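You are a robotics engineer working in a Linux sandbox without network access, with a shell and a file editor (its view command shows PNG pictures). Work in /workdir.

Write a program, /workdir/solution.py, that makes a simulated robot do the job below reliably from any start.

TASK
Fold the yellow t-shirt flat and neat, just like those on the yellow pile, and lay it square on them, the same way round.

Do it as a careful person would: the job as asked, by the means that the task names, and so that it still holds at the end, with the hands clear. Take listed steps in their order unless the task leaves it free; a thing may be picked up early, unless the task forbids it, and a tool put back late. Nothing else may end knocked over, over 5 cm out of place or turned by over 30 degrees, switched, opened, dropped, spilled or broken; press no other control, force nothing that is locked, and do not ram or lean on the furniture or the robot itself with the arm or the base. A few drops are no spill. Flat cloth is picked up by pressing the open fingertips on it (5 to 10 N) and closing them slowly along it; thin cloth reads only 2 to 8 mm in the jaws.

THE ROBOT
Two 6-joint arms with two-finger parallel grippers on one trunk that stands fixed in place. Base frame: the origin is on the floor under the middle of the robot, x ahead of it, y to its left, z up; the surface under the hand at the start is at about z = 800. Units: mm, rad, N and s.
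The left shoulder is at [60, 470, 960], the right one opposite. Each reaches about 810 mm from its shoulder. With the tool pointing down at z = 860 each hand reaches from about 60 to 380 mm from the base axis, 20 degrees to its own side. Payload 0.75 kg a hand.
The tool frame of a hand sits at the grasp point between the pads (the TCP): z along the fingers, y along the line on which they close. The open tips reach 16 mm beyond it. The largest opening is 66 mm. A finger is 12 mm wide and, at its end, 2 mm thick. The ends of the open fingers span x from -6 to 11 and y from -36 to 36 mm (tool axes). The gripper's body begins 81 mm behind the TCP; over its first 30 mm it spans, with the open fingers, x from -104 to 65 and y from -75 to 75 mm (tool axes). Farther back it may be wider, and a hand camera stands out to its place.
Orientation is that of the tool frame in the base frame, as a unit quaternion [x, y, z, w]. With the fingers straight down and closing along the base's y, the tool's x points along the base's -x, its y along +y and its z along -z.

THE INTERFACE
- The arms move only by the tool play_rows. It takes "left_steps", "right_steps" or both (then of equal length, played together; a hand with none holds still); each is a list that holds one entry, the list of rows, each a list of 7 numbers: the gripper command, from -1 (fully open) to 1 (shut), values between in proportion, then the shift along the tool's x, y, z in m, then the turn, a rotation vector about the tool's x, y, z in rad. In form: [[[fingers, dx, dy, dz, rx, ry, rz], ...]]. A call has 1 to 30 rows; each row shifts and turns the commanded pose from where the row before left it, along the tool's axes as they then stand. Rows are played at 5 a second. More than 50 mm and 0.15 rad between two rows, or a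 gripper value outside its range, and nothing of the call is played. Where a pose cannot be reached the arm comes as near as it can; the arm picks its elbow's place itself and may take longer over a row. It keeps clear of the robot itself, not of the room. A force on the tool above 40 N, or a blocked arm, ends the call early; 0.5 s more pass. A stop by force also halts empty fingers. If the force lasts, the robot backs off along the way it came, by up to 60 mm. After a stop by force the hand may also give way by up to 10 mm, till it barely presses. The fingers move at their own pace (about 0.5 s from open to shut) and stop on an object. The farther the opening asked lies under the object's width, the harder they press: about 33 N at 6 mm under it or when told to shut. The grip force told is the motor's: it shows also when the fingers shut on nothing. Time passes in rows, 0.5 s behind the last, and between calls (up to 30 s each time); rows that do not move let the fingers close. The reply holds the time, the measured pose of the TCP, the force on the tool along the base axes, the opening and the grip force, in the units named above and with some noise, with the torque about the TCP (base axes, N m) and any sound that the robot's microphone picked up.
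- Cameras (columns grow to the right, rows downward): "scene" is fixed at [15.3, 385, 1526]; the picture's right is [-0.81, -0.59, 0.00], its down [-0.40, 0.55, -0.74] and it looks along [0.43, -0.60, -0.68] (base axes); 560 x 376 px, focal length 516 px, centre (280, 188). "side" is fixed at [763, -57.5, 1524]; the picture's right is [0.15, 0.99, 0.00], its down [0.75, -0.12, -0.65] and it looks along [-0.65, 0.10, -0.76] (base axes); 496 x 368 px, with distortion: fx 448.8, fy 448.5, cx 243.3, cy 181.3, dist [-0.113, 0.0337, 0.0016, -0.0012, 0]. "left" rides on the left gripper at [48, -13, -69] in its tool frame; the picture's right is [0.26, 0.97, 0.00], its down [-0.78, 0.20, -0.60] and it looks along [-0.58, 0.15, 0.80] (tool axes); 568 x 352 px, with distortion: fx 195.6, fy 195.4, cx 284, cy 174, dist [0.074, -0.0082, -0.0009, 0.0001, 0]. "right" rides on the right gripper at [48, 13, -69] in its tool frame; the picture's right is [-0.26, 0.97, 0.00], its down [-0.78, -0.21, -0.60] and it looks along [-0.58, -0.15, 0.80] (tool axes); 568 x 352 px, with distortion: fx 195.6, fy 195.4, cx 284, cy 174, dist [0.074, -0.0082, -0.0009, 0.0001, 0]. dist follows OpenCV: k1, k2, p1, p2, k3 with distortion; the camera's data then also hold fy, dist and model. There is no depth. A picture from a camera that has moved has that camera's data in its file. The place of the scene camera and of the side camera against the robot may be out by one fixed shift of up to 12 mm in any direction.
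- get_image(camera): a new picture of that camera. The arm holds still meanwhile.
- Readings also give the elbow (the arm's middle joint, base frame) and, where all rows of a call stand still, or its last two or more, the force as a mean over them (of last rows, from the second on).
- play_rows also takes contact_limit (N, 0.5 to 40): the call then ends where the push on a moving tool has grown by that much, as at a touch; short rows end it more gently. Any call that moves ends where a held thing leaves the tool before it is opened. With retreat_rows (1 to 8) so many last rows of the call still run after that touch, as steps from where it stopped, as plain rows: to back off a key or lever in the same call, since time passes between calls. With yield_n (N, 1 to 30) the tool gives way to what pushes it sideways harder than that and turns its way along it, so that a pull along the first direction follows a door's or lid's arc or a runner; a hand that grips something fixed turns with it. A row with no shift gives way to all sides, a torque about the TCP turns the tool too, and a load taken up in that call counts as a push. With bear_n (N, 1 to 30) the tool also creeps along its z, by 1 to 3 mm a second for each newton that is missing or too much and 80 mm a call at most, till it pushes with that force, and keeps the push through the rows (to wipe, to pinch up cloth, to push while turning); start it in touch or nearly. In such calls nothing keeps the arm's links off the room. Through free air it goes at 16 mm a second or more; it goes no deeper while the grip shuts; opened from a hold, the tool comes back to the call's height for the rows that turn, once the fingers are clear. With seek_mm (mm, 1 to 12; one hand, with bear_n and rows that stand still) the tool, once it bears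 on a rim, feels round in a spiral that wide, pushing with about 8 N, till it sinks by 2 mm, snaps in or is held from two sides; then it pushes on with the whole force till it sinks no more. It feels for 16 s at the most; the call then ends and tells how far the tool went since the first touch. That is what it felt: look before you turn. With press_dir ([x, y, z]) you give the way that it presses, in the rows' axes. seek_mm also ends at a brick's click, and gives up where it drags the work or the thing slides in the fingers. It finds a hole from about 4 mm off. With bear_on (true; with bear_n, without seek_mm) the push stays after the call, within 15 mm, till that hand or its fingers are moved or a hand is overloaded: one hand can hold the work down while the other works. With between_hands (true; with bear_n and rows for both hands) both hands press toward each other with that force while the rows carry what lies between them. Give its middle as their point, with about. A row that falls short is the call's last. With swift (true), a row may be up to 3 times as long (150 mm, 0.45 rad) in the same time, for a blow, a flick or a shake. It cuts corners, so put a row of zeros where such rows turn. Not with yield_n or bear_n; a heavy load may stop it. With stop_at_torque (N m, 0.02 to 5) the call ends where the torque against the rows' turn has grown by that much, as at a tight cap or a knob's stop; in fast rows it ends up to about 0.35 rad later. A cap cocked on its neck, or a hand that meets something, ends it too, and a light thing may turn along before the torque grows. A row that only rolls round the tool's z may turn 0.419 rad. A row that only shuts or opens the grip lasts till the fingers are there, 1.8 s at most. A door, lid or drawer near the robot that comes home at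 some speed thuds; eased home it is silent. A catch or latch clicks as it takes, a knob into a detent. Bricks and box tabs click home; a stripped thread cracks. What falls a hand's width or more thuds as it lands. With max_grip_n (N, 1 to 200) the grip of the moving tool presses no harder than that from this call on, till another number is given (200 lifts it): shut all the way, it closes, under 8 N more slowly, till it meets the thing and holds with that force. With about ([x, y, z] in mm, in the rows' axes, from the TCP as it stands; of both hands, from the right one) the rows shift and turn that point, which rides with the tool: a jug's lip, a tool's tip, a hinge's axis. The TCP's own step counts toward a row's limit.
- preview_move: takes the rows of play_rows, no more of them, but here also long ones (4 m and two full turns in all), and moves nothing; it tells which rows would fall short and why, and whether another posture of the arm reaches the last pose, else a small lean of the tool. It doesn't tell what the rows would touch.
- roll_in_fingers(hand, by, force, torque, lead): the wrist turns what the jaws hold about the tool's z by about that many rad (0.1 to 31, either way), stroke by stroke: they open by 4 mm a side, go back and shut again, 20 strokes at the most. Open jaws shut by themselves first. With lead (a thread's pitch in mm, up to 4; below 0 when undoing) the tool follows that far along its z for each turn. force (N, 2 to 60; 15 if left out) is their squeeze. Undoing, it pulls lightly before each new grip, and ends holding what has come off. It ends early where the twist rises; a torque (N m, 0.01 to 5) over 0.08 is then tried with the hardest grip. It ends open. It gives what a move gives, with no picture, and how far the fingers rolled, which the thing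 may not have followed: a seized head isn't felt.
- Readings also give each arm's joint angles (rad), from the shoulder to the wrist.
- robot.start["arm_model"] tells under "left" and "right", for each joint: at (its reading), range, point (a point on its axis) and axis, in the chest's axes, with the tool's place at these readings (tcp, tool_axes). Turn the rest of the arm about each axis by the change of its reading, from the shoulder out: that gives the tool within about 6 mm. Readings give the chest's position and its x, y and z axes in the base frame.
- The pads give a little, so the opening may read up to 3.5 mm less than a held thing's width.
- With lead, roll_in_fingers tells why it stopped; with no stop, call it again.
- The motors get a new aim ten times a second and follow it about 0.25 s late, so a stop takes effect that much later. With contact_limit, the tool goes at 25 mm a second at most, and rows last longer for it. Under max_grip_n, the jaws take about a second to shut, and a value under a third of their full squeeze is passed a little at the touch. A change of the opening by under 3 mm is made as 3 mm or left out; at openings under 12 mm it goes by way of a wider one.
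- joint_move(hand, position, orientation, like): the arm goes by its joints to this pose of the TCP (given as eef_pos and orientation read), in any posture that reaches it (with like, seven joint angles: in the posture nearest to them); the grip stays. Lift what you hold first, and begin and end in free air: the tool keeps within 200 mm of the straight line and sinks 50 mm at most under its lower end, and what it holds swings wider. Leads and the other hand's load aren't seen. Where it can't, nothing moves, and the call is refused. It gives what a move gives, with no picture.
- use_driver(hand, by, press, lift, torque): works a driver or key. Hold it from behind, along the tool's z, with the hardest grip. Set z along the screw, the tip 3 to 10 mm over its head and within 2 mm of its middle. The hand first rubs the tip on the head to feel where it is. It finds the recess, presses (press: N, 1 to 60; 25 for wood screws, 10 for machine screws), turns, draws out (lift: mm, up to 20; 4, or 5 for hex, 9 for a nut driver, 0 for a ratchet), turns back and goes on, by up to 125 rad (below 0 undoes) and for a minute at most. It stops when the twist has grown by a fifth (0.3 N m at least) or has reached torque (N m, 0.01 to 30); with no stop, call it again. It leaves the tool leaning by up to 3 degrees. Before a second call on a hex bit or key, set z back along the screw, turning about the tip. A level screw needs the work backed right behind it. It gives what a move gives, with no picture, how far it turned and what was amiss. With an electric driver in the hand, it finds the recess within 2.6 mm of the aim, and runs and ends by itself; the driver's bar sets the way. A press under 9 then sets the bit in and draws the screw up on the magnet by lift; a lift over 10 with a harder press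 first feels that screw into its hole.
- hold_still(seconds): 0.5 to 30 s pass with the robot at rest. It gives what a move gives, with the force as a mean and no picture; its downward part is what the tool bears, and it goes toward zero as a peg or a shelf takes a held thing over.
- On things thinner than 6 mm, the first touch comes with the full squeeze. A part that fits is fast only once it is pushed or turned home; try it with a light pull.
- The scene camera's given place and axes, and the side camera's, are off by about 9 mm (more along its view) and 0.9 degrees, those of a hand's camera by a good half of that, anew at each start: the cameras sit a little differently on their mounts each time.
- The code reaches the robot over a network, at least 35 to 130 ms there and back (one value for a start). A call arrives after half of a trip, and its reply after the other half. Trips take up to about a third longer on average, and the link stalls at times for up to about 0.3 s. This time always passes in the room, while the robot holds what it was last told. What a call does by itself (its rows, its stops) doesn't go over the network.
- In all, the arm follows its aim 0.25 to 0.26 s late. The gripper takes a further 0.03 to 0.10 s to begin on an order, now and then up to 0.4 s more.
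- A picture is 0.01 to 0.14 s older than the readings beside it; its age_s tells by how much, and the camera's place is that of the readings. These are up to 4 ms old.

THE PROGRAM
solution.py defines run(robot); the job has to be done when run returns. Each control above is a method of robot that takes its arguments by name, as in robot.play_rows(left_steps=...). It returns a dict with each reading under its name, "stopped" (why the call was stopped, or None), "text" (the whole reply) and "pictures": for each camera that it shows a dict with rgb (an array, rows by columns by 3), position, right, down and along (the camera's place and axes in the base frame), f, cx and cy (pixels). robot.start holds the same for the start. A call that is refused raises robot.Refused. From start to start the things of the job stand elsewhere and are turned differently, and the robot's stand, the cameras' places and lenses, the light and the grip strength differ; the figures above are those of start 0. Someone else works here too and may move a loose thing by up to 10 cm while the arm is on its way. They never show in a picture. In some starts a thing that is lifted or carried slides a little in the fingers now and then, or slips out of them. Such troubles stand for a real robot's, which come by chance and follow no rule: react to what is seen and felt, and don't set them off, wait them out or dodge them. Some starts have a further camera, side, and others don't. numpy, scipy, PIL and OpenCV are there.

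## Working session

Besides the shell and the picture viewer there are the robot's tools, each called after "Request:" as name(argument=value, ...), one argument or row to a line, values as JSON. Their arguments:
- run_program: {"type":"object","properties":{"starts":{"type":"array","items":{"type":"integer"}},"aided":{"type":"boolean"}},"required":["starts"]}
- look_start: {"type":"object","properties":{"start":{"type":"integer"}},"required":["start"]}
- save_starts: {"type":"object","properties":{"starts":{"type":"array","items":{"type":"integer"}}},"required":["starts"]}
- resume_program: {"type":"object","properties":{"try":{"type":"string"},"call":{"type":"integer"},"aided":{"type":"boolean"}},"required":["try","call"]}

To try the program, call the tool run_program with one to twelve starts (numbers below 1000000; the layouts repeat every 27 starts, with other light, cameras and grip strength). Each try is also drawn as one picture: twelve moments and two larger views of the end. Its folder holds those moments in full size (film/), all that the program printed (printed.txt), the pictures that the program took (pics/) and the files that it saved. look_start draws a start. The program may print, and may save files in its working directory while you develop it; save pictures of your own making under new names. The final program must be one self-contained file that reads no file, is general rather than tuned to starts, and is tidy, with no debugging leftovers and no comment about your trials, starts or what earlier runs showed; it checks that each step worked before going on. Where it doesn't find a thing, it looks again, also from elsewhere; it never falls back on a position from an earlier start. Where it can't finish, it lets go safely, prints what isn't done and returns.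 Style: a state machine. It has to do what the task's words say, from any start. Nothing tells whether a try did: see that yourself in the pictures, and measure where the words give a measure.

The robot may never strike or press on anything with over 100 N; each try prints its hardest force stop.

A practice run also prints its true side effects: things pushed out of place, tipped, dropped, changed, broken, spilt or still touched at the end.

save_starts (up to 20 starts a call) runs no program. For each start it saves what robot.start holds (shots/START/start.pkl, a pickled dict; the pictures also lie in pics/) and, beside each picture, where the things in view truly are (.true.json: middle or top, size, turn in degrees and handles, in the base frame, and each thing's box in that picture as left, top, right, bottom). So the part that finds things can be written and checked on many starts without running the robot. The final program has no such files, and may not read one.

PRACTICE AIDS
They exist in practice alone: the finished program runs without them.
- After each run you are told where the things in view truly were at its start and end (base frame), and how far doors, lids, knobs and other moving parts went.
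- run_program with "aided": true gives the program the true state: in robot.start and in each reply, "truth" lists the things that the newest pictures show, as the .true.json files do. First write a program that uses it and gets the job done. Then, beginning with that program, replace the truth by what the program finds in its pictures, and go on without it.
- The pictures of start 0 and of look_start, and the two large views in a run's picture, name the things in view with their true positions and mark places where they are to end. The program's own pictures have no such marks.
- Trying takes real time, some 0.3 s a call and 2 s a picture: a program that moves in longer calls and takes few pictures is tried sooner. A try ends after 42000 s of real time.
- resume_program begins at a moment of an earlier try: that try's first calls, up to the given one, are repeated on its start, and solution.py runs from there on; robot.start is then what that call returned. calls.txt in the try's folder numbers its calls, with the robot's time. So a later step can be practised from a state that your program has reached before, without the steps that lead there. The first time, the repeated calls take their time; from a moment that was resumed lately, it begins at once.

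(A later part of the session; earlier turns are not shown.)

```bash
cd /workdir && cat src/d_arms.py
```

```text
# ---------------------------------------------------------------- moving

OPEN, SHUT = 66.0, 0.0
FINGERTIP = 16.0
FAST, STEADY, SLOW = 480.0, 240.0, 130.0
HAND_BALLS = np.array([(0, 50, -96, 33), (0, -50, -96, 33), (-85, 0, -110, 32), (48, 0, -69, 25),
                       (0, 0, -150, 40), (0, 0, -200, 45), (0, 0, -30, 30)], float)
CLEARANCE = 36.0


class Trouble(Exception):
    """A step did not work."""


class Pose(NamedTuple):
    """Where the fingertips truly are, how the tool is turned and leans, and the opening."""
    x: float
    y: float
    z: float
    yaw: float = 0.0
    lean_x: float = 0.0
    lean_y: float = 0.0
    grip: float = OPEN

    @classmethod
    def of(cls, tcp, axes, grip):
        lean = unit(axes[:2, 2]) * np.degrees(np.arccos(np.clip(-axes[2, 2], -1, 1)))
        upright = turn([-lean[1], lean[0], 0.0]) @ axes
        return cls(*(tcp + FINGERTIP * axes[:, 2]), heading(-upright[:, 0]), *lean, grip)

    @property
    def place(self):
        return np.array([self.x, self.y])

    @property
    def lean(self):
        return np.array([self.lean_x, self.lean_y])

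    @property
    def frame(self):
        axes = tool_axes(self.yaw, np.linalg.norm(self.lean), heading(self.lean))
        return np.array(self[:3]) - FINGERTIP * axes[:, 2], axes

    def at(self, place, z, **changes):
        return self._replace(x=place[0], y=place[1], z=z, **changes)

    def moved(self, shift=(0.0, 0.0), rise=0.0, **changes):
        return self.at(self.place + shift, self.z + rise, **changes)

    def leaning(self, lean):
        return self._replace(lean_x=lean[0], lean_y=lean[1])


def outward(hand, place):
    return unit(np.asarray(place)[:2] - SHOULDER[hand][:2])


def reaches(hand, pose):
    return joint_margin(hand, *pose.frame) > 0.08


def within_reach(hand, pose):
    """The pose, leaning away from the shoulder as far as it has to."""
    for extra in np.arange(0.0, 112.0, 2.0):
        trial = pose.leaning(pose.lean + outward(hand, pose.place) * extra)
        if reaches(hand, trial):
            return trial
    raise Trouble(f'the {hand} hand cannot reach {np.round(pose[:3])}')


def bulk(hand, pose):
    """Balls (x, y, z, radius) that fill a hand and its forearm."""
    place, axes = pose.frame
    elbow, wrist = joint_lines(hand, place, axes)[1][2:4]
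    middles = np.vstack([place + HAND_BALLS[:, :3] @ axes.T, np.linspace(wrist, elbow, 6)[1:5]])
    return np.column_stack([middles, np.append(HAND_BALLS[:, 3], [32.0] * 4)])


def gap_between(first, second):
    first, second = first[..., :, None, :], second[..., None, :, :]
    return (np.linalg.norm((first - second)[..., :3], axis=-1) - (first + second)[..., 3]).min((-1, -2))


def feasible(poses, moving):
    """The poses, with the moving hands leaning so that they reach them and keep clear of each other."""
    poses = {hand: within_reach(hand, poses[hand]) if hand in moving else poses[hand] for hand in HANDS}
    balls = {hand: bulk(hand, poses[hand]) for hand in HANDS}
    gap = gap_between(*balls.values())
    while gap < CLEARANCE:
        best = (gap + 0.5,)
        for hand in moving:
            inward = heading(poses[OTHER[hand]].place - poses[hand].place)
            for angle in (-50, 0, 50):
                pose = poses[hand].leaning(poses[hand].lean + 4 * direction(inward + angle))
                trial = bulk(hand, pose)
                if reaches(hand, pose) and (trial[:4, 2] - trial[:4, 3]).min() > TABLE + 5:
                    best = max(best, (gap_between(trial, balls[OTHER[hand]]), hand, pose, trial), key=lambda option: option[0])
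        if len(best) == 1:
            break
        gap, hand, poses[hand], balls[hand] = best
    return poses


def between(start, end, share):
    moving = [hand for hand in HANDS if start[hand] != end[hand]]
    return feasible({**start, **{hand: Pose(*(np.array(start[hand]) * (1 - share) + np.array(end[hand]) * share))
                                 for hand in moving}}, moving)


def placed(hand, x, y, z, yaw=0.0, lean=0.0, grip=OPEN):
    return Pose(x, y, z, yaw, *(outward(hand, (x, y)) * lean), grip)


def mirrored(x, y, z, yaw=0.0, lean=0.0, grip=OPEN):
    """Poses for both hands; y and yaw are the left one's."""
    return {hand: placed(hand, x, SIDE[hand] * y, z, SIDE[hand] * yaw, lean, grip) for hand in HANDS}


class Arms:
    """Queues straight moves between poses and plays them as rows."""

    def __init__(self, robot):
        self.robot, self.reading = robot, dict(robot.start)
        self.calibration = Calibration()
        self.queue = []
        self.sense = {hand: np.zeros(6) for hand in HANDS}
        self.start_from_reading({hand: self.opening(hand) for hand in HANDS})

    def measured(self, hand):
        return (np.array(self.reading[hand + '_eef_pos'], float),
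                Rotation.from_quat(self.reading[hand + '_orientation']).as_matrix())

    def actual(self, hand):
        return Pose.of(*self.calibration.true_pose(hand, *self.measured(hand)), self.opening(hand))

    def opening(self, hand):
        return float(self.reading[hand + '_opening'])

    def force(self, hand):
        return np.array(self.reading[hand + '_wrist_force'], float)

    def start_from_reading(self, grips):
        self.aim = {hand: self.measured(hand) for hand in HANDS}
        self.joints = dict.fromkeys(HANDS)
        self.goal = {}
        for hand in HANDS:
            pose = self.actual(hand)
            waist = heading(outward(hand, pose.place))
            self.goal[hand] = pose._replace(yaw=waist + wrap(pose.yaw - waist), grip=grips[hand])

    def to(self, poses, speed=STEADY, rows=1):
        start = self.goal
        end = feasible({**start, **poses}, poses)
        for hand in poses:
            change = np.subtract(end[hand], start[hand])
            length = max(np.linalg.norm(change[:3]), 5.8 * np.linalg.norm(change[3:6]))
            rows = max(rows, int(np.ceil(5 * length / speed - 1e-6)))
        self.queue += [between(start, end, share) for share in np.arange(1, rows + 1) / rows]
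        self.goal = end
        return self

    def shift(self, hands, shift=(0.0, 0.0), rise=0.0, speed=STEADY, rows=1, **changes):
        return self.to({hand: self.goal[hand].moved(shift, rise, **changes) for hand in hands}, speed, rows)

    def wait(self, rows=1):
        return self.to({}, rows=rows)

    def play(self, pressing=False):
        """Plays the queue; after a stop without a push on the hands it goes on at half the speed."""
        queue, self.queue = self.queue, []
        stops = 0
        while queue:
            rows, queue = queue[:28], queue[28:]
            stop = self.play_rows(rows, pressing)
            if not stop:
                continue
            stops += 1
            self.aim = {hand: self.measured(hand) for hand in HANDS}
            if stops > 2 or max(np.linalg.norm(self.force(hand)) for hand in HANDS) > 26 or 'force' in stop:
                self.start_from_reading({hand: SHUT if self.opening(hand) < 20 else self.opening(hand) for hand in HANDS})
                raise Trouble(stop)
            here = {hand: np.array(self.actual(hand)) for hand in HANDS}
            gaps = [sum(np.linalg.norm((row[hand] - here[hand])[[0, 1, 2, 6]]) for hand in HANDS) for row in rows]
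            rest = rows[int(np.argmin(gaps)):]
            queue = [rest[0]] + [row for pair in zip(rest, rest[1:]) for row in (between(*pair, 0.5), pair[1])] + queue

    def command(self, hand, pose, pressing):
        """What to tell the motors: each joint leads by its friction, and the shoulder by its sag too."""
        frame = self.calibration.motor_pose(hand, *pose.frame)
        joints = joint_angles(hand, *frame)
        if pressing:
            self.sense[hand][1:3] = np.minimum(self.sense[hand][1:3] + 1, 1)
        elif joints is not None and self.joints[hand] is not None:
            self.sense[hand] = np.clip(self.sense[hand] + np.degrees(joints - self.joints[hand]) / 0.3, -1, 1)
        self.joints[hand] = joints
        lines = joint_lines(hand, *frame)
        load = np.linalg.norm((lines[1][3] - lines[1][0])[:2]) / (UPPER_ARM + FOREARM)
        lead = self.sense[hand] * (0.1, 1.35 * load, 0.35, 0.0, 0.2, 0.0) - (0.0, 2.0 * load - 0.7, 0.0, 0.0, 0.3, 0.0)
        place, rotation = displaced(lines, lead, frame[0])
        return place, rotation @ frame[1]

    def play_rows(self, queue, pressing):
        steps, aim = {hand: [] for hand in HANDS}, dict(self.aim)
        for row in queue:
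            for hand in HANDS:
                place, axes = aim[hand]
                new_place, new_axes = self.command(hand, row[hand], pressing)
                shift = axes.T @ (new_place - place) / 1000
                rotation = Rotation.from_matrix(axes.T @ new_axes).as_rotvec()
                shift *= min(1.0, 0.148 / (np.linalg.norm(shift) + 1e-9))
                rotation *= min(1.0, 0.44 / (np.linalg.norm(rotation) + 1e-9))
                steps[hand].append([float(np.clip(1 - 2 * row[hand].grip / OPEN, -1, 1)), *shift.tolist(), *rotation.tolist()])
                aim[hand] = place + axes @ shift * 1000, axes @ Rotation.from_rotvec(rotation).as_matrix()
        rows = np.array(steps['left'] + steps['right'])
        swift = np.linalg.norm(rows[:, 1:4], axis=1).max() > 0.0497 or np.linalg.norm(rows[:, 4:], axis=1).max() > 0.149
        try:
            reply = self.robot.play_rows(left_steps=[steps['left']], right_steps=[steps['right']], swift=bool(swift))
        except self.robot.Refused as refusal:
            self.goal = {hand: Pose.of(*self.calibration.true_pose(hand, *self.aim[hand]), queue[0][hand].grip)
                         for hand in HANDS}
            raise Trouble(f'a move was refused: {refusal}')
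        self.reading.update(reply)
        self.aim = aim
        behind = max(np.linalg.norm(self.measured(hand)[0] - aim[hand][0]) for hand in HANDS)
        return reply['stopped'] or ('a move fell short' if behind > 55 else None)

    def view(self, hand):
        reply = self.robot.get_image(camera=hand)
        self.reading.update(reply)
        return self.calibration.correct(View(hand, reply['pictures'][hand], *self.measured(hand)))

    def views(self, poses):
        self.to(poses, FAST).wait().play()
        return [self.view(hand) for hand in poses]


# ---------------------------------------------------------------- handling cloth

PRESS = 8.0
HELD = 1.5


class Grasp(NamedTuple):
    """Where one fingertip comes down on the cloth, and in which direction and how far off the other one does.

    A thick rim curls up as the inner fingertip presses; with a tilt, the outer one is low enough to get under it.
    """
    spot: np.ndarray
    way: np.ndarray
    yaw_near: float = 0.0
    span: float = 50.0
    askew: tuple = (-40, 40)
    tilt: float = 0.0
    meet: float = 15.0


def straddling(pose, way):
    """The pose shifted so that the inner fingertip is at its place and the outer one at its height."""
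    edge, jaw, _ = pose.frame[1].T
    corner = edge * (2.5 - 8.5 * np.clip(edge[2] / 0.15, -1, 1))
    half = jaw * np.sign(jaw[:2] @ way) * pose.grip / 2
    return pose.moved(half[:2] - corner[:2], -corner[2] - half[2])


def pinch_options(hand, grasp):
    """Open and shut poses on the bench, each with a cost that grows as it leans or is askew to the rim."""
    options = []
    for askew in range(grasp.askew[0], grasp.askew[1] + 1, 10):
        way = direction(heading(grasp.way) + askew)
        across = left_of(way) * (1.0 if left_of(way) @ outward(hand, grasp.spot) > 0 else -1.0)
        yaw = grasp.yaw_near + wrap(heading(way) - 90 - grasp.yaw_near, 180)
        twist = yaw - heading(outward(hand, grasp.spot))
        yaw -= 180 * np.sign(twist) * (abs(twist) > 150)
        for lean in range(0, 43, 6):
            wide = straddling(Pose(*grasp.spot, TABLE, yaw, *(across * lean - way * grasp.tilt), grasp.span), way)
            shut = straddling(Pose(*(grasp.spot + way * grasp.meet), TABLE, yaw, *(across * lean - way * 2 * grasp.tilt), SHUT), way)
            if all(reaches(hand, pose) for pose in (wide.moved(rise=-PRESS), wide.moved(rise=25.0), shut)):
                options.append((lean + 1.2 * abs(askew), wide, shut))
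    if not options:
        raise Trouble(f'the {hand} hand cannot reach the cloth')
    return options


def pinch_poses(arms, grasps):
    """The cheapest open and shut poses in which the hands keep clear of each other."""
    options = [pinch_options(hand, grasps[hand]) if hand in grasps else [(0, arms.goal[hand], None)] for hand in HANDS]
    left, right = (np.array([bulk(hand, wide) for _, wide, _ in own]) for hand, own in zip(HANDS, options))
    cost = np.add.outer(*([option[0] for option in own] for own in options))
    cost = cost + 10 * np.maximum(CLEARANCE + 4 - gap_between(left[:, None], right[None]), 0)
    best = np.unravel_index(np.argmin(cost), cost.shape)
    return {hand: own[index][1:] for hand, own, index in zip(HANDS, options, best) if hand in grasps}


def pinch(arms, grasps, hover=45.0):
    """Presses the open fingertips down across the rims and closes them slowly, sweeping inward.

    A hand that stays empty tries again a little deeper. Returns the spots that the hands hold.
    """
    spots = {}
    for attempt in range(3):
        plans = pinch_poses(arms, grasps)
        if attempt:
            arms.shift(grasps, rise=40.0, grip=30.0)
        else:
            arms.to({hand: wide.moved(rise=hover + 40) for hand, (wide, _) in plans.items()}, FAST)
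        arms.to({hand: wide.moved(rise=hover) for hand, (wide, _) in plans.items()}).play()
        wide, shut = ({hand: plan[i].moved(-outward(hand, plan[i].place) * 0.4 * PRESS, -PRESS) for hand, plan in plans.items()}
                      for i in (0, 1))
        arms.to(wide, SLOW).wait().to(shut, rows=5 + 3 * any(grasp.tilt for grasp in grasps.values())).wait().play(pressing=True)
        spots.update({hand: grasp.spot for hand, grasp in grasps.items()})
        grasps = {hand: grasp._replace(spot=grasp.spot - grasp.way * 7, span=min(grasp.span + 10, OPEN))
                  for hand, grasp in grasps.items() if arms.opening(hand) < HELD}
        if not grasps:
            return spots
    raise Trouble('the fingers catch no cloth')


def check_hold(arms, hands):
    for hand in hands:
        if arms.opening(hand) < HELD:
            raise Trouble(f'the {hand} hand holds no cloth')


def let_go(arms, away, opening=45.0):
    """Opens the hands and draws them up and off the cloth, each in its direction."""
    arms.shift(away, rise=1.0, grip=opening).wait()
    arms.to({hand: arms.goal[hand].moved(way * 25, 35) for hand, way in away.items()}, SLOW + 60)
    arms.shift(away, rise=60.0, speed=FAST, grip=OPEN)
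    return arms


def release_flap(arms, way, opening=30.0):
    """Opens a little and draws the hands up and along the flap, so that its end falls flat."""
    arms.shift(HANDS, way * 0.4 * opening, grip=opening).wait()
    arms.shift(HANDS, way * 18, 28.0, SLOW)
    arms.shift(HANDS, rise=60.0, speed=FAST)
    return arms


def folded_over(pose, way):
    """The yaw that a hand needs once the rim that it holds is folded over along a direction."""
    return pose.yaw - 2 * wrap(pose.yaw + 90 - heading(way), 180)
```

```bash
cd /workdir && cat src/e_job.py
```

```text
# ---------------------------------------------------------------- the job

FOLDED_WIDTH, FOLDED_LENGTH = 215.0, 244.0
PILE_TOP = TABLE + 50
CORNER_HOLD, CUFF_HOLD = np.array([20.0, -26.0]), CUFF_TOP - (7.0, 29.0)

# Laying a shirt that hangs by one side. Drawing it: how far the hands are short of lying flat, and how high.
DRAW = ((330, 520), (545, 495), (535, 370), (380, 270), (200, 190), (70, 145))
INSET = 24.0
# Folding that side in: where the hands are from the fold, and how high; first the hem's hand, then the cuff's.
TUCK = (((-2, 78), (38, 138)), ((3, 46), (5, 122)), ((-13, 37), (-60, 90)), ((-29, 26), (-113, 30)))
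# Laying the folded shirt: the hands' distance from its fold and their height, as shares of its length, and how far it is over.
LAY = ((0.02, 0.97, 0.5), (0.28, 0.8, 0.6), (0.58, 0.55, 0.72), (0.84, 0.3, 0.85), (1.0, 0.13, 0.95))


def farthest_left(x):
    """How far to the left the right hand can hold cloth up."""
    return SHOULDER['right'][1] + np.sqrt(765.0 ** 2 - (x - SHOULDER['right'][0]) ** 2)


class Job:
    def __init__(self, robot):
        self.arms = Arms(robot)
        self.edge = 300.0
        self.shirt = None

    # ------------------------------------------------------------ looking

    def survey(self, thorough=False):
        """Looks at the work area, from a second place too where the shirt's outline is hidden."""
        stands = [mirrored(self.edge - 10, 135, 1165, 0, 3), mirrored(self.edge + 110, 200, 1115, -90, 5)]
        views = []
        for stand in stands:
            views += self.arms.views(stand)
            patches = self.shirt_patches(views)
            if patches and patches[0].hidden < 0.01 and not thorough:
                break
        if not patches:
            raise Trouble('the shirt is not in view')
        self.shirt = patches[0]
        return self.shirt

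    def circle(self, hand, place, z, count=3):
        """Views of a place from up to three sides."""
        side = SIDE[hand]
        stands = ((-110.0, 0.0, 0.0), (10.0, 75.0, -90.0), (10.0, -35.0, 80.0))[:count]
        return [self.arms.views({hand: placed(hand, min(place[0] + dx, 560.0), place[1] + side * dy, z, side * yaw)})[0]
                for dx, dy, yaw in stands]

    def shirt_patches(self, views):
        grid = Grid(self.edge - 30, self.edge + 540, -520, 460, 2.0)
        return [patch for patch in Sight(views, grid).patches() if patch.centre[1] > -400]

    def find_edge(self, views):
        """The x of the bench's near edge: coming from the middle, the first place where the wood ends."""
        grid = Grid(150, 640, -260, 260, 2.0)
        wood = []
        for view in views:
            light, seen = view.flatten(view.rgb.sum(-1), grid)
            yellow, _, weight = Sight.classify(view, grid, TABLE)
            usable = seen & (yellow < 0.3)
            middle = usable & (weight > 0) & (grid.places[..., 0] > 420)
            if middle.sum() > 500:
                wood.append(np.where(usable, light / np.median(light[middle]), np.nan))
        level = np.ma.median(np.ma.masked_invalid(np.hstack(wood)), axis=1).filled(0)
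        drop = np.maximum(level[:-4] - level[4:], 0) / (level[:-4] + 0.1) * (level[:-4] > 0.7)
        row = int(np.argmax(drop > 0.6 * drop.max()))
        row += int(np.argmax(drop[row:row + 6])) + 2
        return float(grid.places[row, 0, 0])

    # ------------------------------------------------------------ states

    def calibrate(self):
        stands = [(310, 135, 1165, 0, 10), (420, 200, 1090, -90, 0), (420, 200, 1190, -165, 30),
                  (460, 160, 1000, -30, 0), (400, 240, 1060, 50, 0), (380, 560, 1090, 0, 0)]
        views = [view for stand in stands for view in self.arms.views(mirrored(*stand))]
        self.agreed = self.arms.calibration.solve(views)
        self.edge = self.find_edge(views[:8])
        self.shirt = self.shirt_patches(views)[0]
        return 'hang_out'

    def hang_out(self):
        """Lifts the shirt by the flap that sticks out most and trails its lowest tip out on the bench."""
        arms, hand = self.arms, 'right'
        arms.to({'left': placed('left', self.edge + 60, 330, 1100)}, FAST)
        self.shirt = self.shirt_patches(self.circle(hand, self.shirt.centre, 1070.0))[0]
        end, way, _ = self.shirt.flaps()[0]
        pinch(arms, {hand: Grasp(end - way * 40, way, span=60.0)}, hover=60.0)
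        yaw = arms.goal[hand].yaw + wrap(-90 - heading(way)) + self.twist
        x = self.edge + 150
        arms.shift([hand], rise=150.0, speed=FAST)
        arms.to({hand: placed(hand, x, -60, 1180, yaw, 30, SHUT)}, FAST)
        arms.to({hand: placed(hand, x, 30, 1375, yaw, 80, SHUT)}, FAST).wait(2).play()
        check_hold(arms, [hand])
        for y, z, lean in ((-60, 1320, 65), (-200, 1200, 40), (-330, 1075, 15)):
            arms.to({hand: placed(hand, x, y, z, yaw, lean, SHUT)}, STEADY + 80)
        return 'take_tail'

    def take_tail(self):
        """Pinches the trailing tip with the left hand."""
        arms = self.arms
        tail = self.shirt_patches(self.circle('left', (self.edge + 150, 40), 1060.0, 2))[0]
        tip = tail.tip(LEFT)
        way = unit(tip - tail.around(tip, 70).mean(0))
        pinch(arms, {'left': Grasp(tip - way * 32, way)})
        check_hold(arms, HANDS)
        return 'spread'

    def spread(self):
        """Draws the shirt taut between the hands and lays it away from the robot."""
        arms = self.arms

        def hold(ahead, height, half):
            return mirrored(self.edge + ahead, half, TABLE + height, 0, 10, SHUT)

        arms.shift(['left'], rise=60.0)
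        arms.to(hold(130, 310, 205), FAST)
        for half in np.arange(246.0, 290.0, 14.0):
            arms.to(hold(90, 390, half), FAST).wait(2).play()
            check_hold(arms, HANDS)
            pull = (arms.force('right')[1] - arms.force('left')[1]) / 2
            if pull > 6.5:
                half -= pull - 4.0
                break
        for ahead, height in ((-25, 365), (100, 255), (255, 160), (365, 32)):
            arms.to(hold(ahead, height, half), STEADY + 60)
        let_go(arms, {hand: LEFT * SIDE[hand] for hand in HANDS}).play()
        return 'assess'

    def assess(self):
        shirt = self.survey()
        sides = [side for side in find_sides(shirt, SIDE_LINE, ARMPIT[0]) if side.misfit < 8]
        if sides:
            self.side = min(sides, key=lambda side: side.place(CUFF_TOP)[0])
            return 'fold_near' if self.lays and self.face_down() else 'lay_flat'
        side = find_sides(shirt, HEM_LINE, 180.0)[0]
        if side.misfit < 9:
            self.side = side if side.out[1] < 0 else side.opposite()
            return 'lay_flat'
        raise Trouble('no side lies free')

    def pinch_side(self):
        """Takes a side by its hem corner and its cuff; returns these spots, and the side's turn from lying across."""
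        shirt, side = self.shirt, self.side
        corner = shirt.tip(unit(side.out - side.along), side.origin, 70)
        cuff = shirt.tip(unit(side.out + 0.22 * side.along), side.place(CUFF_TOP - (30, 0)), 100)
        way = unit(cuff - shirt.around(cuff, 50).mean(0))
        spots = {'left': corner + side.place(CORNER_HOLD) - side.origin, 'right': cuff - way * 30}
        skew = wrap(heading(side.along) + 90)
        toward_hem = int(np.sign(left_of(side.out) @ -side.along))
        spots = pinch(self.arms, {'left': Grasp(spots['left'], side.out, skew - 90, askew=tuple(sorted((-20 * toward_hem, 90 * toward_hem)))),
                                  'right': Grasp(spots['right'], way, skew + (90 if skew < 45 else -90))})
        return spots, skew

    def lay_flat(self):
        """Hangs the shirt by one side, draws it over the bench's edge and folds that side in."""
        arms = self.arms
        _, skew = self.pinch_side()
        yaws = {hand: arms.goal[hand].yaw - skew for hand in HANDS}
        seam = np.array([self.edge + 25 + CUFF_TOP[1] + BODY_WIDTH, 235.0])
        flat = {'left': seam + CORNER_HOLD[::-1] * (1, -1), 'right': seam + CUFF_HOLD[::-1] * (1, -1) - LEFT * self.extra}
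        ahead = left_of(unit(flat['right'] - flat['left']))
        fold = seam[0] - (BODY_WIDTH - FOLDED_WIDTH) / 2

        def hold(places, heights, lean):
            return {hand: Pose(*place, TABLE + height, yaws[hand], lean, 0.0, SHUT) for hand, place, height in zip(HANDS, places, heights)}

        def drawn(short, height):
            return hold([flat['left'] - ahead * (short + self.lag * (height < 200)), flat['right'] - ahead * short], (height, height), 20)

        arms.shift(HANDS, rise=70.0)
        arms.to(drawn(290, 290), FAST)
        arms.to(drawn(*DRAW[0]), FAST).wait(2).play()
        check_hold(arms, HANDS)
        for row in DRAW[1:]:
            arms.to(drawn(*row), STEADY + 60)
        for row in TUCK:
            arms.to(hold([(fold + x, flat[hand][1]) for hand, (x, _) in zip(HANDS, row)], [h for _, h in row], 30), STEADY, 2)
        arms.wait().play()
        check_hold(arms, HANDS)
        release_flap(arms, -AHEAD).play()
        self.lays += 1
        return 'assess'

    def far_edge(self):
        """A point on the far fold, and the fold's direction toward the collar."""
        local = self.side.local(self.shirt.outline)
        along = np.arange(40.0, 420.0, 10.0)
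        depth = np.array([local[np.abs(local[:, 0] - u) < 5, 1].min(initial=0.0) for u in along])
        slope, level = np.polyfit(along, depth, 1)
        return self.side.place((0.0, level)), unit(self.side.along + slope * self.side.out)

    def fold_near(self):
        """Draws the shirt nearer and square to the bench, and folds the near side in."""
        arms = self.arms
        corner, along = self.far_edge()
        spots, _ = self.pinch_side()
        skew = wrap(heading(along) + 90)
        far = max(self.edge + 235, 540.0)
        below = {hand: (corner - spot) @ left_of(along) for hand, spot in spots.items()}
        hem = (spots['left'] - corner) @ along - 20
        drawn = {hand: Pose(far - below[hand], self.hem_y - (spots[hand] - corner) @ along + hem, TABLE + 25 + 20 * (hand == 'right'),
                            arms.goal[hand].yaw - skew, grip=SHUT) for hand in HANDS}
        arms.shift(HANDS, rise=32.0)
        arms.to(drawn, STEADY - 60).wait().play()
        check_hold(arms, HANDS)
        flap = {hand: below[hand] - FOLDED_WIDTH - 4 for hand in HANDS}
        line = {hand: arms.actual(hand).x + flap[hand] for hand in HANDS}
        for share, height, lean in ((-0.5, 0.6, 0), (0.1, 0.75, -10), (0.65, 0.48, -25), (1.0, 0.0, -30)):
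            arms.to({hand: drawn[hand]._replace(x=line[hand] + share * flap[hand], z=TABLE + 27 + height * flap[hand], lean_x=lean,
                                                yaw=folded_over(drawn[hand], AHEAD) if share > 0 else drawn[hand].yaw)
                     for hand in HANDS}, STEADY, 2)
        arms.wait().play()
        check_hold(arms, HANDS)
        release_flap(arms, AHEAD).play()
        return 'check_strip'

    def check_strip(self):
        self.box = self.survey(thorough=True).box(-LEFT)
        return 'fold_half'

    def corner_line(self, way, across, inset):
        """A point 40 mm short of an end of the strip or pack, and so far inside one of its sides."""
        return self.shirt.end(across, self.box.centre + way * (self.box.length / 2 - 40)) - across * inset

    def fold_half(self):
        """Lifts the hem by its corners, which draws the strip to the left, and lays it on the shoulders."""
        arms, strip = self.arms, self.box
        way, far = -strip.along, left_of(strip.along)
        spots = pinch(arms, {hand: Grasp(self.shirt.end(way, self.corner_line(way, far * SIDE[hand], INSET)) - way * 19, way, span=45.0,
                                         askew=(0, 0) if hand == 'left' else (20, 40), tilt=6.0 * (hand == 'left'), meet=6.0)
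                             for hand in HANDS})
        middle = (spots['left'] + spots['right']) / 2
        span = np.linalg.norm(spots['left'] - spots['right']) + 3
        xs = {'left': middle[0] + span / 2, 'right': middle[0] - span / 2}
        skew = wrap(heading(spots['left'] - spots['right']))
        held = {hand: arms.goal[hand]._replace(yaw=arms.goal[hand].yaw - skew) for hand in HANDS}
        top = farthest_left(xs['right'])

        def hold(y, height, share):
            return {hand: pose.at((xs[hand], y), TABLE + height, yaw=pose.yaw + share * (folded_over(pose, LEFT) - pose.yaw))
                    for hand, pose in held.items()}

        arms.shift(HANDS, rise=40.0)
        arms.to(hold((middle[1] + top) / 2, 155, 0.3)).to(hold(top, 285, 0.5)).wait().play()
        check_hold(arms, HANDS)
        for back, height, share in ((25, 228, 0.5), (100, 175, 0.6), (160, 125, 0.8)):
            arms.to(hold(top - back, height, share), STEADY - 40)
        arms.wait().play()
        check_hold(arms, HANDS)
        expected = top - 290
        grid = Grid(xs['right'] - 40, xs['left'] + 40, expected - 100, top - 190, 2.0)
        seen = Sight([arms.view(hand) for hand in HANDS], grid).patches(1500.0)
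        collar = seen[0].outline[:, 1].min() if seen else expected
        LOG('   collar', collar, 'expected', expected)
        arms.to(hold(collar + 70, 85, 0.9), SLOW + 40).to(hold(collar + 31, 54, 1.0), SLOW).wait().play()
        check_hold(arms, HANDS)
        release_flap(arms, -LEFT).play()
        return 'check_pack'

    def check_pack(self):
        self.box = self.survey(thorough=True).box(-LEFT)
        return 'fetch_pile'

    def find_pile(self, near, top=PILE_TOP - 6):
        """Finds the board and the outline of what lies on it, looking from farther up where it has to."""
        for height in (1150.0, 1240.0):
            views = self.circle('right', near, height)
            grid = Grid(self.edge - 70, 820, near[1] - 330, near[1] + 330, 2.0)
            self.board, match = find_board(views, grid)
            LOG('   board', self.board.centre, heading(self.board.along), match, DEV.get('board', {}).get('centre'), DEV.get('board', {}).get('yaw'))
            if match > 0.35:
                patches = Sight(views, grid, top).patches()
                if patches:
                    return min(patches, key=lambda patch: np.linalg.norm(patch.centre - self.board.centre))
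        raise Trouble('the pile is not in view')

    def slide_board(self, centre, angle):
        """Pushes the board by its edges, with the open fingertips, until it lies at a place."""
        arms, hand = self.arms, 'right'
        for _ in range(5):
            board = self.board
            miss, twist = centre - board.centre, wrap(angle - heading(board.along))
            if np.linalg.norm(miss) < 18 and abs(twist) < 12:
                return
            normal, depth = max(((way * sign, size / 2) for way, size in ((board.along, board.length), (left_of(board.along), board.width))
                                 for sign in (1, -1)), key=lambda edge: edge[0] @ miss)
            twist = np.clip(twist, -np.linalg.norm(miss) / 16, np.linalg.norm(miss) / 16)
            slant = np.clip(wrap(heading(miss) - heading(normal) - twist / 2), -20, 20)
            way = direction(heading(normal) + twist / 2 + slant)
            travel = miss @ way
            aside = -depth * np.tan(np.radians(slant)) - 12000 * np.radians(twist) / travel

            def behind(share, gap, height):
                facing = direction(heading(normal) + share * twist)
                place = board.centre + way * share * travel - facing * (depth + 8 + gap) + left_of(facing) * aside
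                return {hand: Pose(*place, TABLE + height, wrap(heading(normal), 180) + share * twist)}

            arms.to(behind(0, 16, 130), FAST).to(behind(0, 16, 30)).to(behind(0, 16, 3), SLOW).to(behind(0, -4, 3), SLOW / 2)
            arms.to(behind(1, -6, 3), SLOW).to(behind(1, 20, 8), SLOW).to(behind(1, 20, 130), FAST).play()
            self.pile = self.find_pile(board.centre + way * travel).box(self.board.along)
        raise Trouble('the board with the pile does not go to its place')

    def fetch_pile(self):
        """Slides the board with the pile to where both hands reach it."""
        self.arms.to({'left': placed('left', self.edge + 20, 440, 1100)}, FAST)
        self.pile = self.find_pile(np.array([500.0, -560.0])).box(self.board.along)
        self.home = self.board
        self.slide_board(np.array([max(self.edge + 110, 400.0), self.shirt.outline[:, 1].min() - 48 - self.board.width / 2]), 0.0)
        return 'stack'

    def stack(self):
        """Lifts the folded shirt by the corners of its open end and lays it on the pile, face up."""
        arms, pack, pile = self.arms, self.box, self.pile
        far = left_of(pack.along)
        ends = {hand: self.shirt.end(pack.along, self.corner_line(pack.along, -far * SIDE[hand], INSET)) for hand in HANDS}
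        near = self.shirt.end(-far, ends['left'] - pack.along * 38)
        spots = pinch(arms, {'left': Grasp(near + far * 27, -far, -90, 46.0, (0, 0), 10.0, -7.0),
                             'right': Grasp(ends['right'] - pack.along * 31, pack.along, 0, 46.0, (0, 20), 10.0, -7.0)})
        spots = {'left': spots['left'] + far * 5, 'right': spots['right'] - pack.along * 5}
        LOG('   spots', spots)
        middle, line = (spots['left'] + spots['right']) / 2, spots['left'] - spots['right']
        hang = pack.length / 2 + (middle - pack.centre) @ pack.along
        fold = pile.point(-pack.length / 2, -(middle - pack.centre) @ far)
        twist = wrap(heading(left_of(pile.along)) - heading(line))
        held = dict(arms.goal)

        def hold(place, z, turned, flipped):
            across = direction(heading(line) + twist * turned)
            half = across * (np.linalg.norm(line) / 2 + 2)
            left = held['left'].at(place + half, z, yaw=held['left'].yaw + twist * turned + 180 * flipped)
            right = held['right'].at(place - half, z + 24 * max(flipped - 0.5, 0), yaw=held['right'].yaw + twist * turned)
            return {'left': left.leaning(-across * min(30 + 80 * flipped, 62)),
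                    'right': right.leaning(left_of(across) * 50 * (flipped - 0.45))}

        arms.shift(HANDS, rise=45.0)
        arms.to(hold(middle - pack.along * 45, TABLE + 170, 0.1, 0.3)).to(hold(middle - pack.along * 45, PILE_TOP + hang + 50, 0.3, 0.5))
        arms.to(hold(fold - pile.along * 8, PILE_TOP + hang + 35, 1.0, 0.5), STEADY - 60).wait(2).play()
        check_hold(arms, HANDS)
        for ahead, height, flipped in LAY:
            arms.to(hold(fold + pile.along * ahead * hang, PILE_TOP + height * hang, 1.0, flipped), SLOW + 20)
        arms.wait().play()
        check_hold(arms, HANDS)
        away = {'left': unit(left_of(pile.along) + 0.25 * pile.along), 'right': pile.along}
        arms.to({'left': arms.goal['left']._replace(grip=24.0), 'right': arms.goal['right'].moved(pile.along * 12, grip=30.0)}).wait()
        arms.to({'left': arms.goal['left'].moved(away['left'] * 50, 8.0), 'right': arms.goal['right'].moved(pile.along * 22, 28.0)}, SLOW)
        arms.to({'left': arms.goal['left'].moved(away['left'] * 40, 70.0), 'right': arms.goal['right'].moved(rise=70.0).leaning((0, 0))}).play()
        return 'inspect'

    def inspect(self):
        self.arms.to({'left': placed('left', self.edge + 20, 440, 1100)}, FAST)
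        self.shirt = self.find_pile(self.board.centre, PILE_TOP + 15)
        self.box = self.shirt.box(self.board.along)
        return 'put_back'

    def put_back(self):
        self.slide_board(self.home.centre, heading(self.home.along))
        return 'done'
```

```bash
cd /workdir && cat dev/hooks.py dev/r5.py dev/d3.py tools/dry.py tools/dv.py tools/seq.py
```

```text
# ================================================================ DEV ONLY
import pickle, time, os, traceback
np.set_printoptions(precision=1, suppress=True, linewidth=220)
DEV = dict(state='', n=0, t0=time.time(), calls=0)
def LOG(*a):
    with open('log.txt', 'a') as f: print(*a, file=f)
_play, _view = Arms.play_rows, Arms.view
def play_rows(self, queue, pressing):
    t = self.reading['time_s']; DEV['calls'] += 1; err = None
    stop = None
    try: stop = _play(self, queue, pressing)
    except Trouble as e: err = e
    o = f"  #{DEV['calls']} rows={len(queue)} t={self.reading['time_s']} dt={self.reading['time_s']-t:.1f} wall={time.time()-DEV['t0']:.0f}"
    for h in HANDS:
        if queue[0][h] != queue[-1][h] or queue[-1][h].grip < 1:
            a = self.actual(h); g = queue[-1][h]
            o += f"\n      {h[0]} {np.array(g[:6]).round().astype(int).tolist()} err={np.subtract(a[:3], g[:3])} F={self.force(h)} open={a.grip}"
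    extra = [l for l in self.reading['text'].split('\n') if not l.startswith(('time_s', 'left', 'right', 'chest', 'stops so far'))]
    LOG(o, extra or '', err or '', stop or '')
    if err: raise err
    if DEV.get('peek') and any(queue[-1][h].grip < 1 and queue[0][h] != queue[-1][h] for h in HANDS) and max(queue[-1][h].z for h in HANDS if queue[-1][h].grip < 1) > 800:
        peek(self, 'side' if 'side' in self.robot.start['pictures'] or DEV.get('side') else 'scene')
        for c in DEV.get('also', {}).get(DEV['state'], []): peek(self, c)
    return stop
def view(self, hand):
    v = _view(self, hand); DEV['n'] += 1; DEV['calls'] += 1
    pickle.dump({'pic': v.picture, 'cam': hand, 'rep': {k: x for k, x in self.reading.items() if k != 'pictures'}}, open(f"v{DEV['n']:03d}_{DEV['state']}_{hand}.pkl", 'wb'))
    for t in self.reading.get('truth', []):
        if 'board' in t['name']: DEV['board'] = t
        if 'folded' in t['name']: DEV['top' if t['centre'][2] > 830 else 'low'] = t
    return v
Arms.play_rows, Arms.view = play_rows, view
def peek(arms, cam):
    r = arms.robot.get_image(camera=cam); p = r['pictures'][cam]; DEV['calls'] += 1
    arms.reading.update({k: v for k, v in r.items() if k != 'truth'})
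    cv2.imwrite(f"k{DEV['calls']:03d}_{DEV['state']}_{cam}.png", p['rgb'][..., ::-1])
def save(job, state):
    d = {k: ('NT', type(v).__name__, tuple(v)) if hasattr(v, '_fields') else v for k, v in vars(job).items() if k != 'arms' and isinstance(v, (int, float, str, tuple, list, dict, np.ndarray))}
    if job.shirt is not None: d['shirt'] = ('PATCH', job.shirt.outline)
    d['has_side'] = 'side' in job.arms.robot.start['pictures'] or DEV.get('side', False)
    pickle.dump(dict(job=d, errors=job.arms.calibration.errors, aim=job.arms.aim, goal={h: tuple(p) for h, p in job.arms.goal.items()}, sense=job.arms.sense, state=state, calls=DEV['calls'], n=DEV['n'],
                     key=[job.arms.reading[k] for k in ('time_s', 'left_eef_pos', 'right_eef_pos')]), open(f"s{DEV['calls']:03d}_{state}.pk", 'wb'))
    pickle.dump(job.arms.calibration.errors, open('cal.pk', 'wb'))
def restore(job):
    import glob
    r = job.arms.reading; best = None
    if r['time_s'] < 1: return None
    for f in sorted(glob.glob('/workdir/runs/*/s[0-9]*.pk')):
        D = pickle.load(open(f, 'rb')); k = D['key']
        e = abs(k[0]-r['time_s'])*.3+np.abs(np.subtract(k[1], r['left_eef_pos'])).sum()+np.abs(np.subtract(k[2], r['right_eef_pos'])).sum()
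        if best is None or e < best[0]: best = e, f, D
    e, f, D = best; LOG('restored', f, e); print('restored', f, round(e, 1))
    for k, v in D['job'].items():
        if isinstance(v, tuple) and isinstance(v[0], str) and v[0] == 'NT': v = globals()[v[1]](*v[2])
        elif isinstance(v, tuple) and isinstance(v[0], str) and v[0] == 'PATCH':
            S = Sight([], Grid(150, 950, -850, 460, 2.0)); S.seen[:] = True; v = Patch(S, v[1])
        setattr(job, k, v)
    DEV['side'] = D['job'].get('has_side')
    job.arms.calibration.errors = D['errors']; job.arms.aim = D['aim']; job.arms.goal = {h: Pose(*p) for h, p in D['goal'].items()}
    job.arms.sense = D.get('sense', job.arms.sense)
    DEV['calls'], DEV['n'] = D['calls'], D['n']
    return D['state']
def note(job, state):
    DEV['state'] = state; save(job, state); LOG('==', state, 'call', DEV['calls'], 't', job.arms.reading['time_s'])
    for t in job.arms.reading.get('truth', []):
        if t['name'] == 'yellow t-shirt': LOG('   truth', np.array(t['own_corners'], int).tolist(), 'neck', t['neck'], 'open', t['lies_open'])
def face_down(job):
    t = [t for t in job.arms.reading['truth'] if t['name'] == 'yellow t-shirt'][0]
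    d = np.linalg.norm(np.array(t['own_corners'])[2:, :2] - job.side.place(CUFF_TOP), axis=1)
    return d[1] < d[0]
Job.face_down = face_down
def run(robot):
    job = Job(robot); start = int(os.getcwd().split('start')[-1].split('_')[0])
    job.lays = 0; job.twist = [50, 75][start % 2]
    state = restore(job) or 'calibrate'
    job.extra = 0; job.hem_y = 150.0; job.lag = 25.0; job.bite = 21.0
    if state == 'turn_over': state = 'stack'
    DEV['peek'] = True; DEV['also'] = {'stack': ['scene', 'left', 'right'], 'turn_over': ['scene'], 'fold_near': ['scene']}
    while state != 'done' and job.lays < 5:
        note(job, state)
        try: new = getattr(job, state)()
        except Trouble as e:
            print(state, 'TROUBLE', e); LOG('TROUBLE', e); job.arms.queue.clear(); return
        if state == 'assess': print(new, 'assess misfit %.1f area %d' % (job.side.misfit, job.shirt.area / 1000))
        if state in ('check_strip', 'check_pack', 'check_face', 'inspect'): print(state, job.box.centre, round(heading(job.box.along)), np.round(job.box[2:]))
        if state == 'fetch_pile': print('pile', job.pile.centre, heading(job.pile.along), job.pile[2:])
        if state == 'inspect': return
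        state = new
    note(job, state)
half=np.array([(0,0),(288,0),(287,36),(374,86),(432,0),(480,-112),(470,-164)],float)
def shirt(o,ang,cut=None):
    full=np.vstack([half,(half*[1,-1]-[0,348])[::-1]])
    if cut: full[:,1]=np.maximum(full[:,1],-cut)
    a=g['direction'](ang); return patch(np.array(o)+full@np.array([a,-g['left_of'](a)]))
def step(J,name):
    g['DEV']['state']=name; t=J.arms.reading['time_s']; g['LOG']('==',name)
    try: getattr(J,name)()
    except g['Trouble'] as e: print('   TROUBLE',name,e); J.arms.queue.clear()
    return f"{name} {J.arms.reading['time_s']-t:.0f}"
for E,th in ((270,15),(320,-15),(370,0)):
    J=job(E); J.lag=25; J.bite=21.; J.extra=0; J.face_down=lambda: J.lays>=1; J.hem_y=150.; o=[]; print(E)
    J.shirt=shirt((E+118,235),-90,282); o.append(step(J,'assess')); o.append(step(J,'lay_flat'))
    o.append(step(J,'assess')); o.append(step(J,'fold_near'))
    f=max(E+235,540); y=J.hem_y; J.shirt=patch([(f,y),(f,y-475),(f-215,y-475),(f-215,y)]); o.append(step(J,'check_strip')); o.append(step(J,'fold_half'))
    Y=-470+np.sqrt(765**2-(f-215+22-60)**2)-50
    J.shirt=patch([(f,Y),(f,Y-222),(f-45,Y-240),(f-170,Y-240),(f-215,Y-222),(f-215,Y)]); o.append(step(J,'check_pack'))
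    def fb(near,top=0):
        J.circle('right',near,1150.); a=g['direction'](th if near[1]<-400 else 0)
        J.board=g['Box'](np.array(near),a,310.,270.); J.pile=g['Box'](np.array(near),a,244.,215.); print('   board',np.round(near)); b=J.board; return patch([b.point(u*122,v*107) for u,v in ((1,1),(1,-1),(-1,-1),(-1,1))])
    J.find_pile=fb
    for n in ('fetch_pile','stack','inspect','put_back'): o.append(step(J,n))
    print(o,J.arms.reading['time_s'])
"""dry-run against a kinematic stub that serves stored pictures warped to the asked pose (flat world)"""
import sys, pickle, json, os, numpy as np
src=open('/workdir/solution.py').read()
g={}; exec(src,g); Rot=g['Rotation']
class Stub:
    class Refused(Exception): pass
    def __init__(s):
        s.start=pickle.load(open('/workdir/shots/0/start.pkl','rb')); s.cur=dict(s.start); s.cur['text']=''; s.cur['stopped']=None
    def play_rows(s,**k):
        B={}
        for h in ('left','right'):
            q0=None
            p=np.array(s.cur[h+'_eef_pos'],float); R=Rot.from_quat(s.cur[h+'_orientation']).as_matrix(); rows=k[h+'_steps'][0]; n=len(rows); assert n<=30
            f=3 if k.get('swift') else 1
            for r in rows:
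                assert np.linalg.norm(r[1:4])<=0.05*f and np.linalg.norm(r[4:])<=0.15*f and abs(r[0])<=1,r
                p=p+R@np.array(r[1:4])*1000; R=R@Rot.from_rotvec(r[4:]).as_matrix()
                q=g['joint_angles'](h,p,R); m=g['joint_margin'](h,p,R)
                if m<0.02: print('   !! margin',h,p.round(),round(m,2),g['DEV']['state'])
                elif q0 is not None and np.abs(q-q0).max()>0.7: print('   !! jump',h,p.round(),(q-q0).round(1),g['DEV']['state'])
                q0=q
                sp=[((0,50,-96),33),((0,-50,-96),33),((-85,0,-110),32),((48,0,-69),25),((0,0,-150),40),((0,0,-200),45),((0,0,-30),30)]
                b=[(p+R@np.array(c),rr) for c,rr in sp]; pts=g['joint_lines'](h,p,R)[1]; b+=[(pts[3]+(pts[2]-pts[3])*t,32) for t in (.2,.4,.6,.8)]
                B.setdefault(h,[]).append(b)
                low=min((p+R@np.array(c))[2] for c in ((-104,30,-81),(-104,-30,-81),(65,25,-60),(65,-25,-60),(30,75,-81),(-30,75,-81),(30,-75,-81),(-30,-75,-81)))
                if low<804: print('   !! low body',h,p.round(),round(low),g['DEV']['state'])
            s.cur[h+'_eef_pos']=p; s.cur[h+'_orientation']=Rot.from_matrix(R).as_quat(); s.cur[h+'_opening']=max(4.5,33*(1-rows[-1][0]))
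            s.cur[h+'_wrist_force']=[0,-7*g['SIDE'][h],0]
        gap=[min(np.linalg.norm(a-b)-ra-rb for a,ra in L for b,rb in Rr) for L,Rr in zip(B['left'],B['right'])]
        if min(gap)<32: print('   !! close',round(min(gap)),'row',int(np.argmin(gap)),'of',len(gap),g['DEV']['state'])
        s.cur['time_s']=round(s.cur['time_s']+n*.2+.6,1); return dict(s.cur)
    def get_image(s,camera): return dict(s.cur)
os.makedirs('/tmp/dry',exist_ok=True); os.chdir('/tmp/dry'); os.system('rm -f /tmp/dry/*')
def patch(poly):
    G=g['Grid'](200,950,-800,460,2.); S=g['Sight']([],G); S.seen[:]=True; S.yellow=G.fill(np.array(poly,float)); return S.patches()[0]
_S=g['Sight']; g['Sight']=lambda v,G,h=0: _S([],G)
def job(E):
    J=g['Job'](Stub()); J.edge=E; J.twist=45; J.lays=0; J.peak=150.; J.survey=lambda thorough=False: ([J.arms.to(s,480).wait().play() for s in [g['mirrored'](E-10,135,1165,0,3)]+[g['mirrored'](E+110,200,1115,-90,5)]*thorough],J.shirt)[1]
    J.shirt_patches=lambda v:[J.shirt]; J.arms.view=lambda h: None
    return J
exec(open(sys.argv[1] if os.path.isabs(sys.argv[1]) else '/workdir/'+sys.argv[1]).read())
import pickle,glob,sys,time,os,json
for _f in sorted(glob.glob('/workdir/src/[a-y]_*.py')): exec(open(_f).read())
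cv2.setNumThreads(1)
np.set_printoptions(precision=1,suppress=True,linewidth=200)
def load(f):
    P=pickle.load(open(f,'rb')); h=P['cam']; rep=P['rep']
    return View(h,P['pic'],np.array(rep[h+'_eef_pos']),Rotation.from_quat(rep[h+'_orientation']).as_matrix())
def calib(d):
    C=Calibration(); C.errors=pickle.load(open(d+'/cal.pk','rb')); return C
def photo(views,G,height=804):
    out=np.zeros((*G.shape,3),np.float32); best=np.zeros(G.shape)
    for v in views:
        w=Sight.classify(v,G,height)[2]; f,s=v.flatten(v.rgb,G,height); w=np.where(s,w+1e-15,0)
        out[w>best]=f[w>best]; best=np.maximum(w,best)
    return np.ascontiguousarray(out.clip(0,255).astype(np.uint8))
def px(G,p): return tuple(int(round(a)) for a in G.pixel(p))
def draw(im,G,poly,col=(255,0,0),closed=True): cv2.polylines(im,[np.rint(G.pixel(np.array(poly))).astype(np.int32)],closed,col,1)
def dot(im,G,p,t='',col=(0,0,255)):
    cv2.circle(im,px(G,p),2,col,-1); cv2.putText(im,t,px(G,p),0,0.4,col,1)
def ticks(im,G):
    lo=G.place(np.array(G.shape[::-1])); hi=G.origin
    for x in range(int(np.ceil(lo[0]/100))*100,int(hi[0]),100):
        cv2.putText(im,str(x),(0,px(G,[x,0])[1]+4),0,0.33,(255,0,0),1)
        for y in range(int(np.ceil(lo[1]/100))*100,int(hi[1]),100): cv2.circle(im,px(G,[x,y]),1,(255,0,0),-1)
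    for y in range(int(np.ceil(lo[1]/100))*100,int(hi[1]),100): cv2.putText(im,str(y),(px(G,[0,y])[0]-12,im.shape[0]-3),0,0.33,(255,0,0),1)
def sheet(ims, cols, out, labels=None):
    H=max(i.shape[0] for i in ims); W=max(i.shape[1] for i in ims)
    rows=-(-len(ims)//cols); S=np.zeros((rows*(H+2),min(cols,len(ims))*(W+2),3),np.uint8)
    for k,i in enumerate(ims):
        i=np.ascontiguousarray(i if i.ndim==3 else np.dstack([i]*3))
        if labels: cv2.putText(i,str(labels[k]),(30,14),0,0.5,(255,0,255),2)
        S[k//cols*(H+2):k//cols*(H+2)+i.shape[0],k%cols*(W+2):k%cols*(W+2)+i.shape[1]]=i
    cv2.imwrite(out,S[...,::-1])
def runs(pat): return sorted(glob.glob(f'/workdir/runs/{pat}_start*'),key=lambda s:(s.split('_start')[0],int(s.split('start')[1])))
"""seq.py RUN starts|all states [res] [box]: ortho photos of each group of views made in these states"""
exec(open('/workdir/tools/st.py').read().split("if __name__")[0])
def groups(d,states):
    out=[]; last=None
    for f in sorted(glob.glob(d+'/v*.pkl')):
        st=os.path.basename(f)[5:].rsplit('_',1)[0]; t=pickle.load(open(f,'rb'))['rep']['time_s']
        if last is None or st!=last[0] or t-last[1]>5: out.append((st,[]))
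        out[-1][1].append(f); last=st,t
    return [g for g in out if g[0] in states]
if __name__=='__main__':
    res=float(sys.argv[4]) if len(sys.argv)>4 else 2.; box=eval(sys.argv[5]) if len(sys.argv)>5 else (240,760,-380,320); G=Grid(*box,res); ims=[]; lab=[]
    for d in runs(sys.argv[1]):
        if sys.argv[2]!='all' and d.split('start')[1].split('_')[0] not in sys.argv[2].split(','): continue
        C=calib(d)
        for st,F in groups(d,sys.argv[3].split(',')):
            V=[C.correct(load(f)) for f in F]; im=photo(V,G); ticks(im,G)
            for p in Sight(V,G).patches()[:1]: draw(im,G,p.outline)
            marks(im,G,F[-1]); ims.append(im); lab.append(d.split('/')[-1].replace('start','')+' '+st)
    sheet(ims,int(1800/G.shape[1]),'/workdir/view/a.png',lab)
```

```bash
cd /workdir && export OMP_NUM_THREADS=1 && ls runs/ && cat tools/st.py && python3 tools/seq.py 010 all assess 3.0
```

```text
002_start1
004_start0
005_start0
006_start0
006_start21
006_start4
007_start0
007_start1
007_start11
007_start13
007_start14
007_start2
007_start4
007_start5
007_start6
007_start7
007_start8
007_start9
008_start0
008_start1
008_start12
008_start19
008_start2
008_start3
008_start4
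008_start7
009_start0
009_start1
009_start11
009_start18
009_start2
009_start4
009_start5
009_start7
010_start13
010_start14
010_start15
010_start16
010_start18
010_start19
010_start8
010_start9
011_start0
011_start1
011_start2
012_start0
012_start1
012_start2
012_start5
013_start9
014_start9
015_start9
016_start9
017_start9
018_start9
019_start9
020_start9
"""st.py RUN state[,state] [res]: ortho photo of the last survey views made in these states"""
exec(open('/workdir/tools/dv.py').read())
def last_views(d,state,n=None):
    F=sorted(glob.glob(f'{d}/v*_{state}_*.pkl')); out=[]
    for f in F[::-1]:
        if out and abs(pickle.load(open(f,'rb'))['rep']['time_s']-pickle.load(open(out[-1],'rb'))['rep']['time_s'])>5: break
        out.append(f)
    return out[::-1]
def marks(im,G,f):
    for t in pickle.load(open(f,'rb'))['rep'].get('truth',[]):
        if t['name']=='yellow t-shirt':
            for p,n in zip(t['own_corners']+[t['neck']],['Hb','Ha','A','B','N']): dot(im,G,p,n)
if __name__=='__main__':
    res=float(sys.argv[3]) if len(sys.argv)>3 else 2.; G=Grid(220,820,-400,380,res); ims=[]; lab=[]
    for state in sys.argv[2].split(','):
        for d in runs(sys.argv[1]):
            F=last_views(d,state)
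            if not F: continue
            C=calib(d); V=[C.correct(load(f)) for f in F]; im=photo(V,G); ticks(im,G)
            for p in Sight(V,G).patches()[:1]: draw(im,G,p.outline)
            marks(im,G,F[-1]); ims.append(im); lab.append(d.split('/')[-1].replace('start','')+' '+state)
    sheet(ims,int(1600/G.shape[1]),'/workdir/view/a.png',lab)
```

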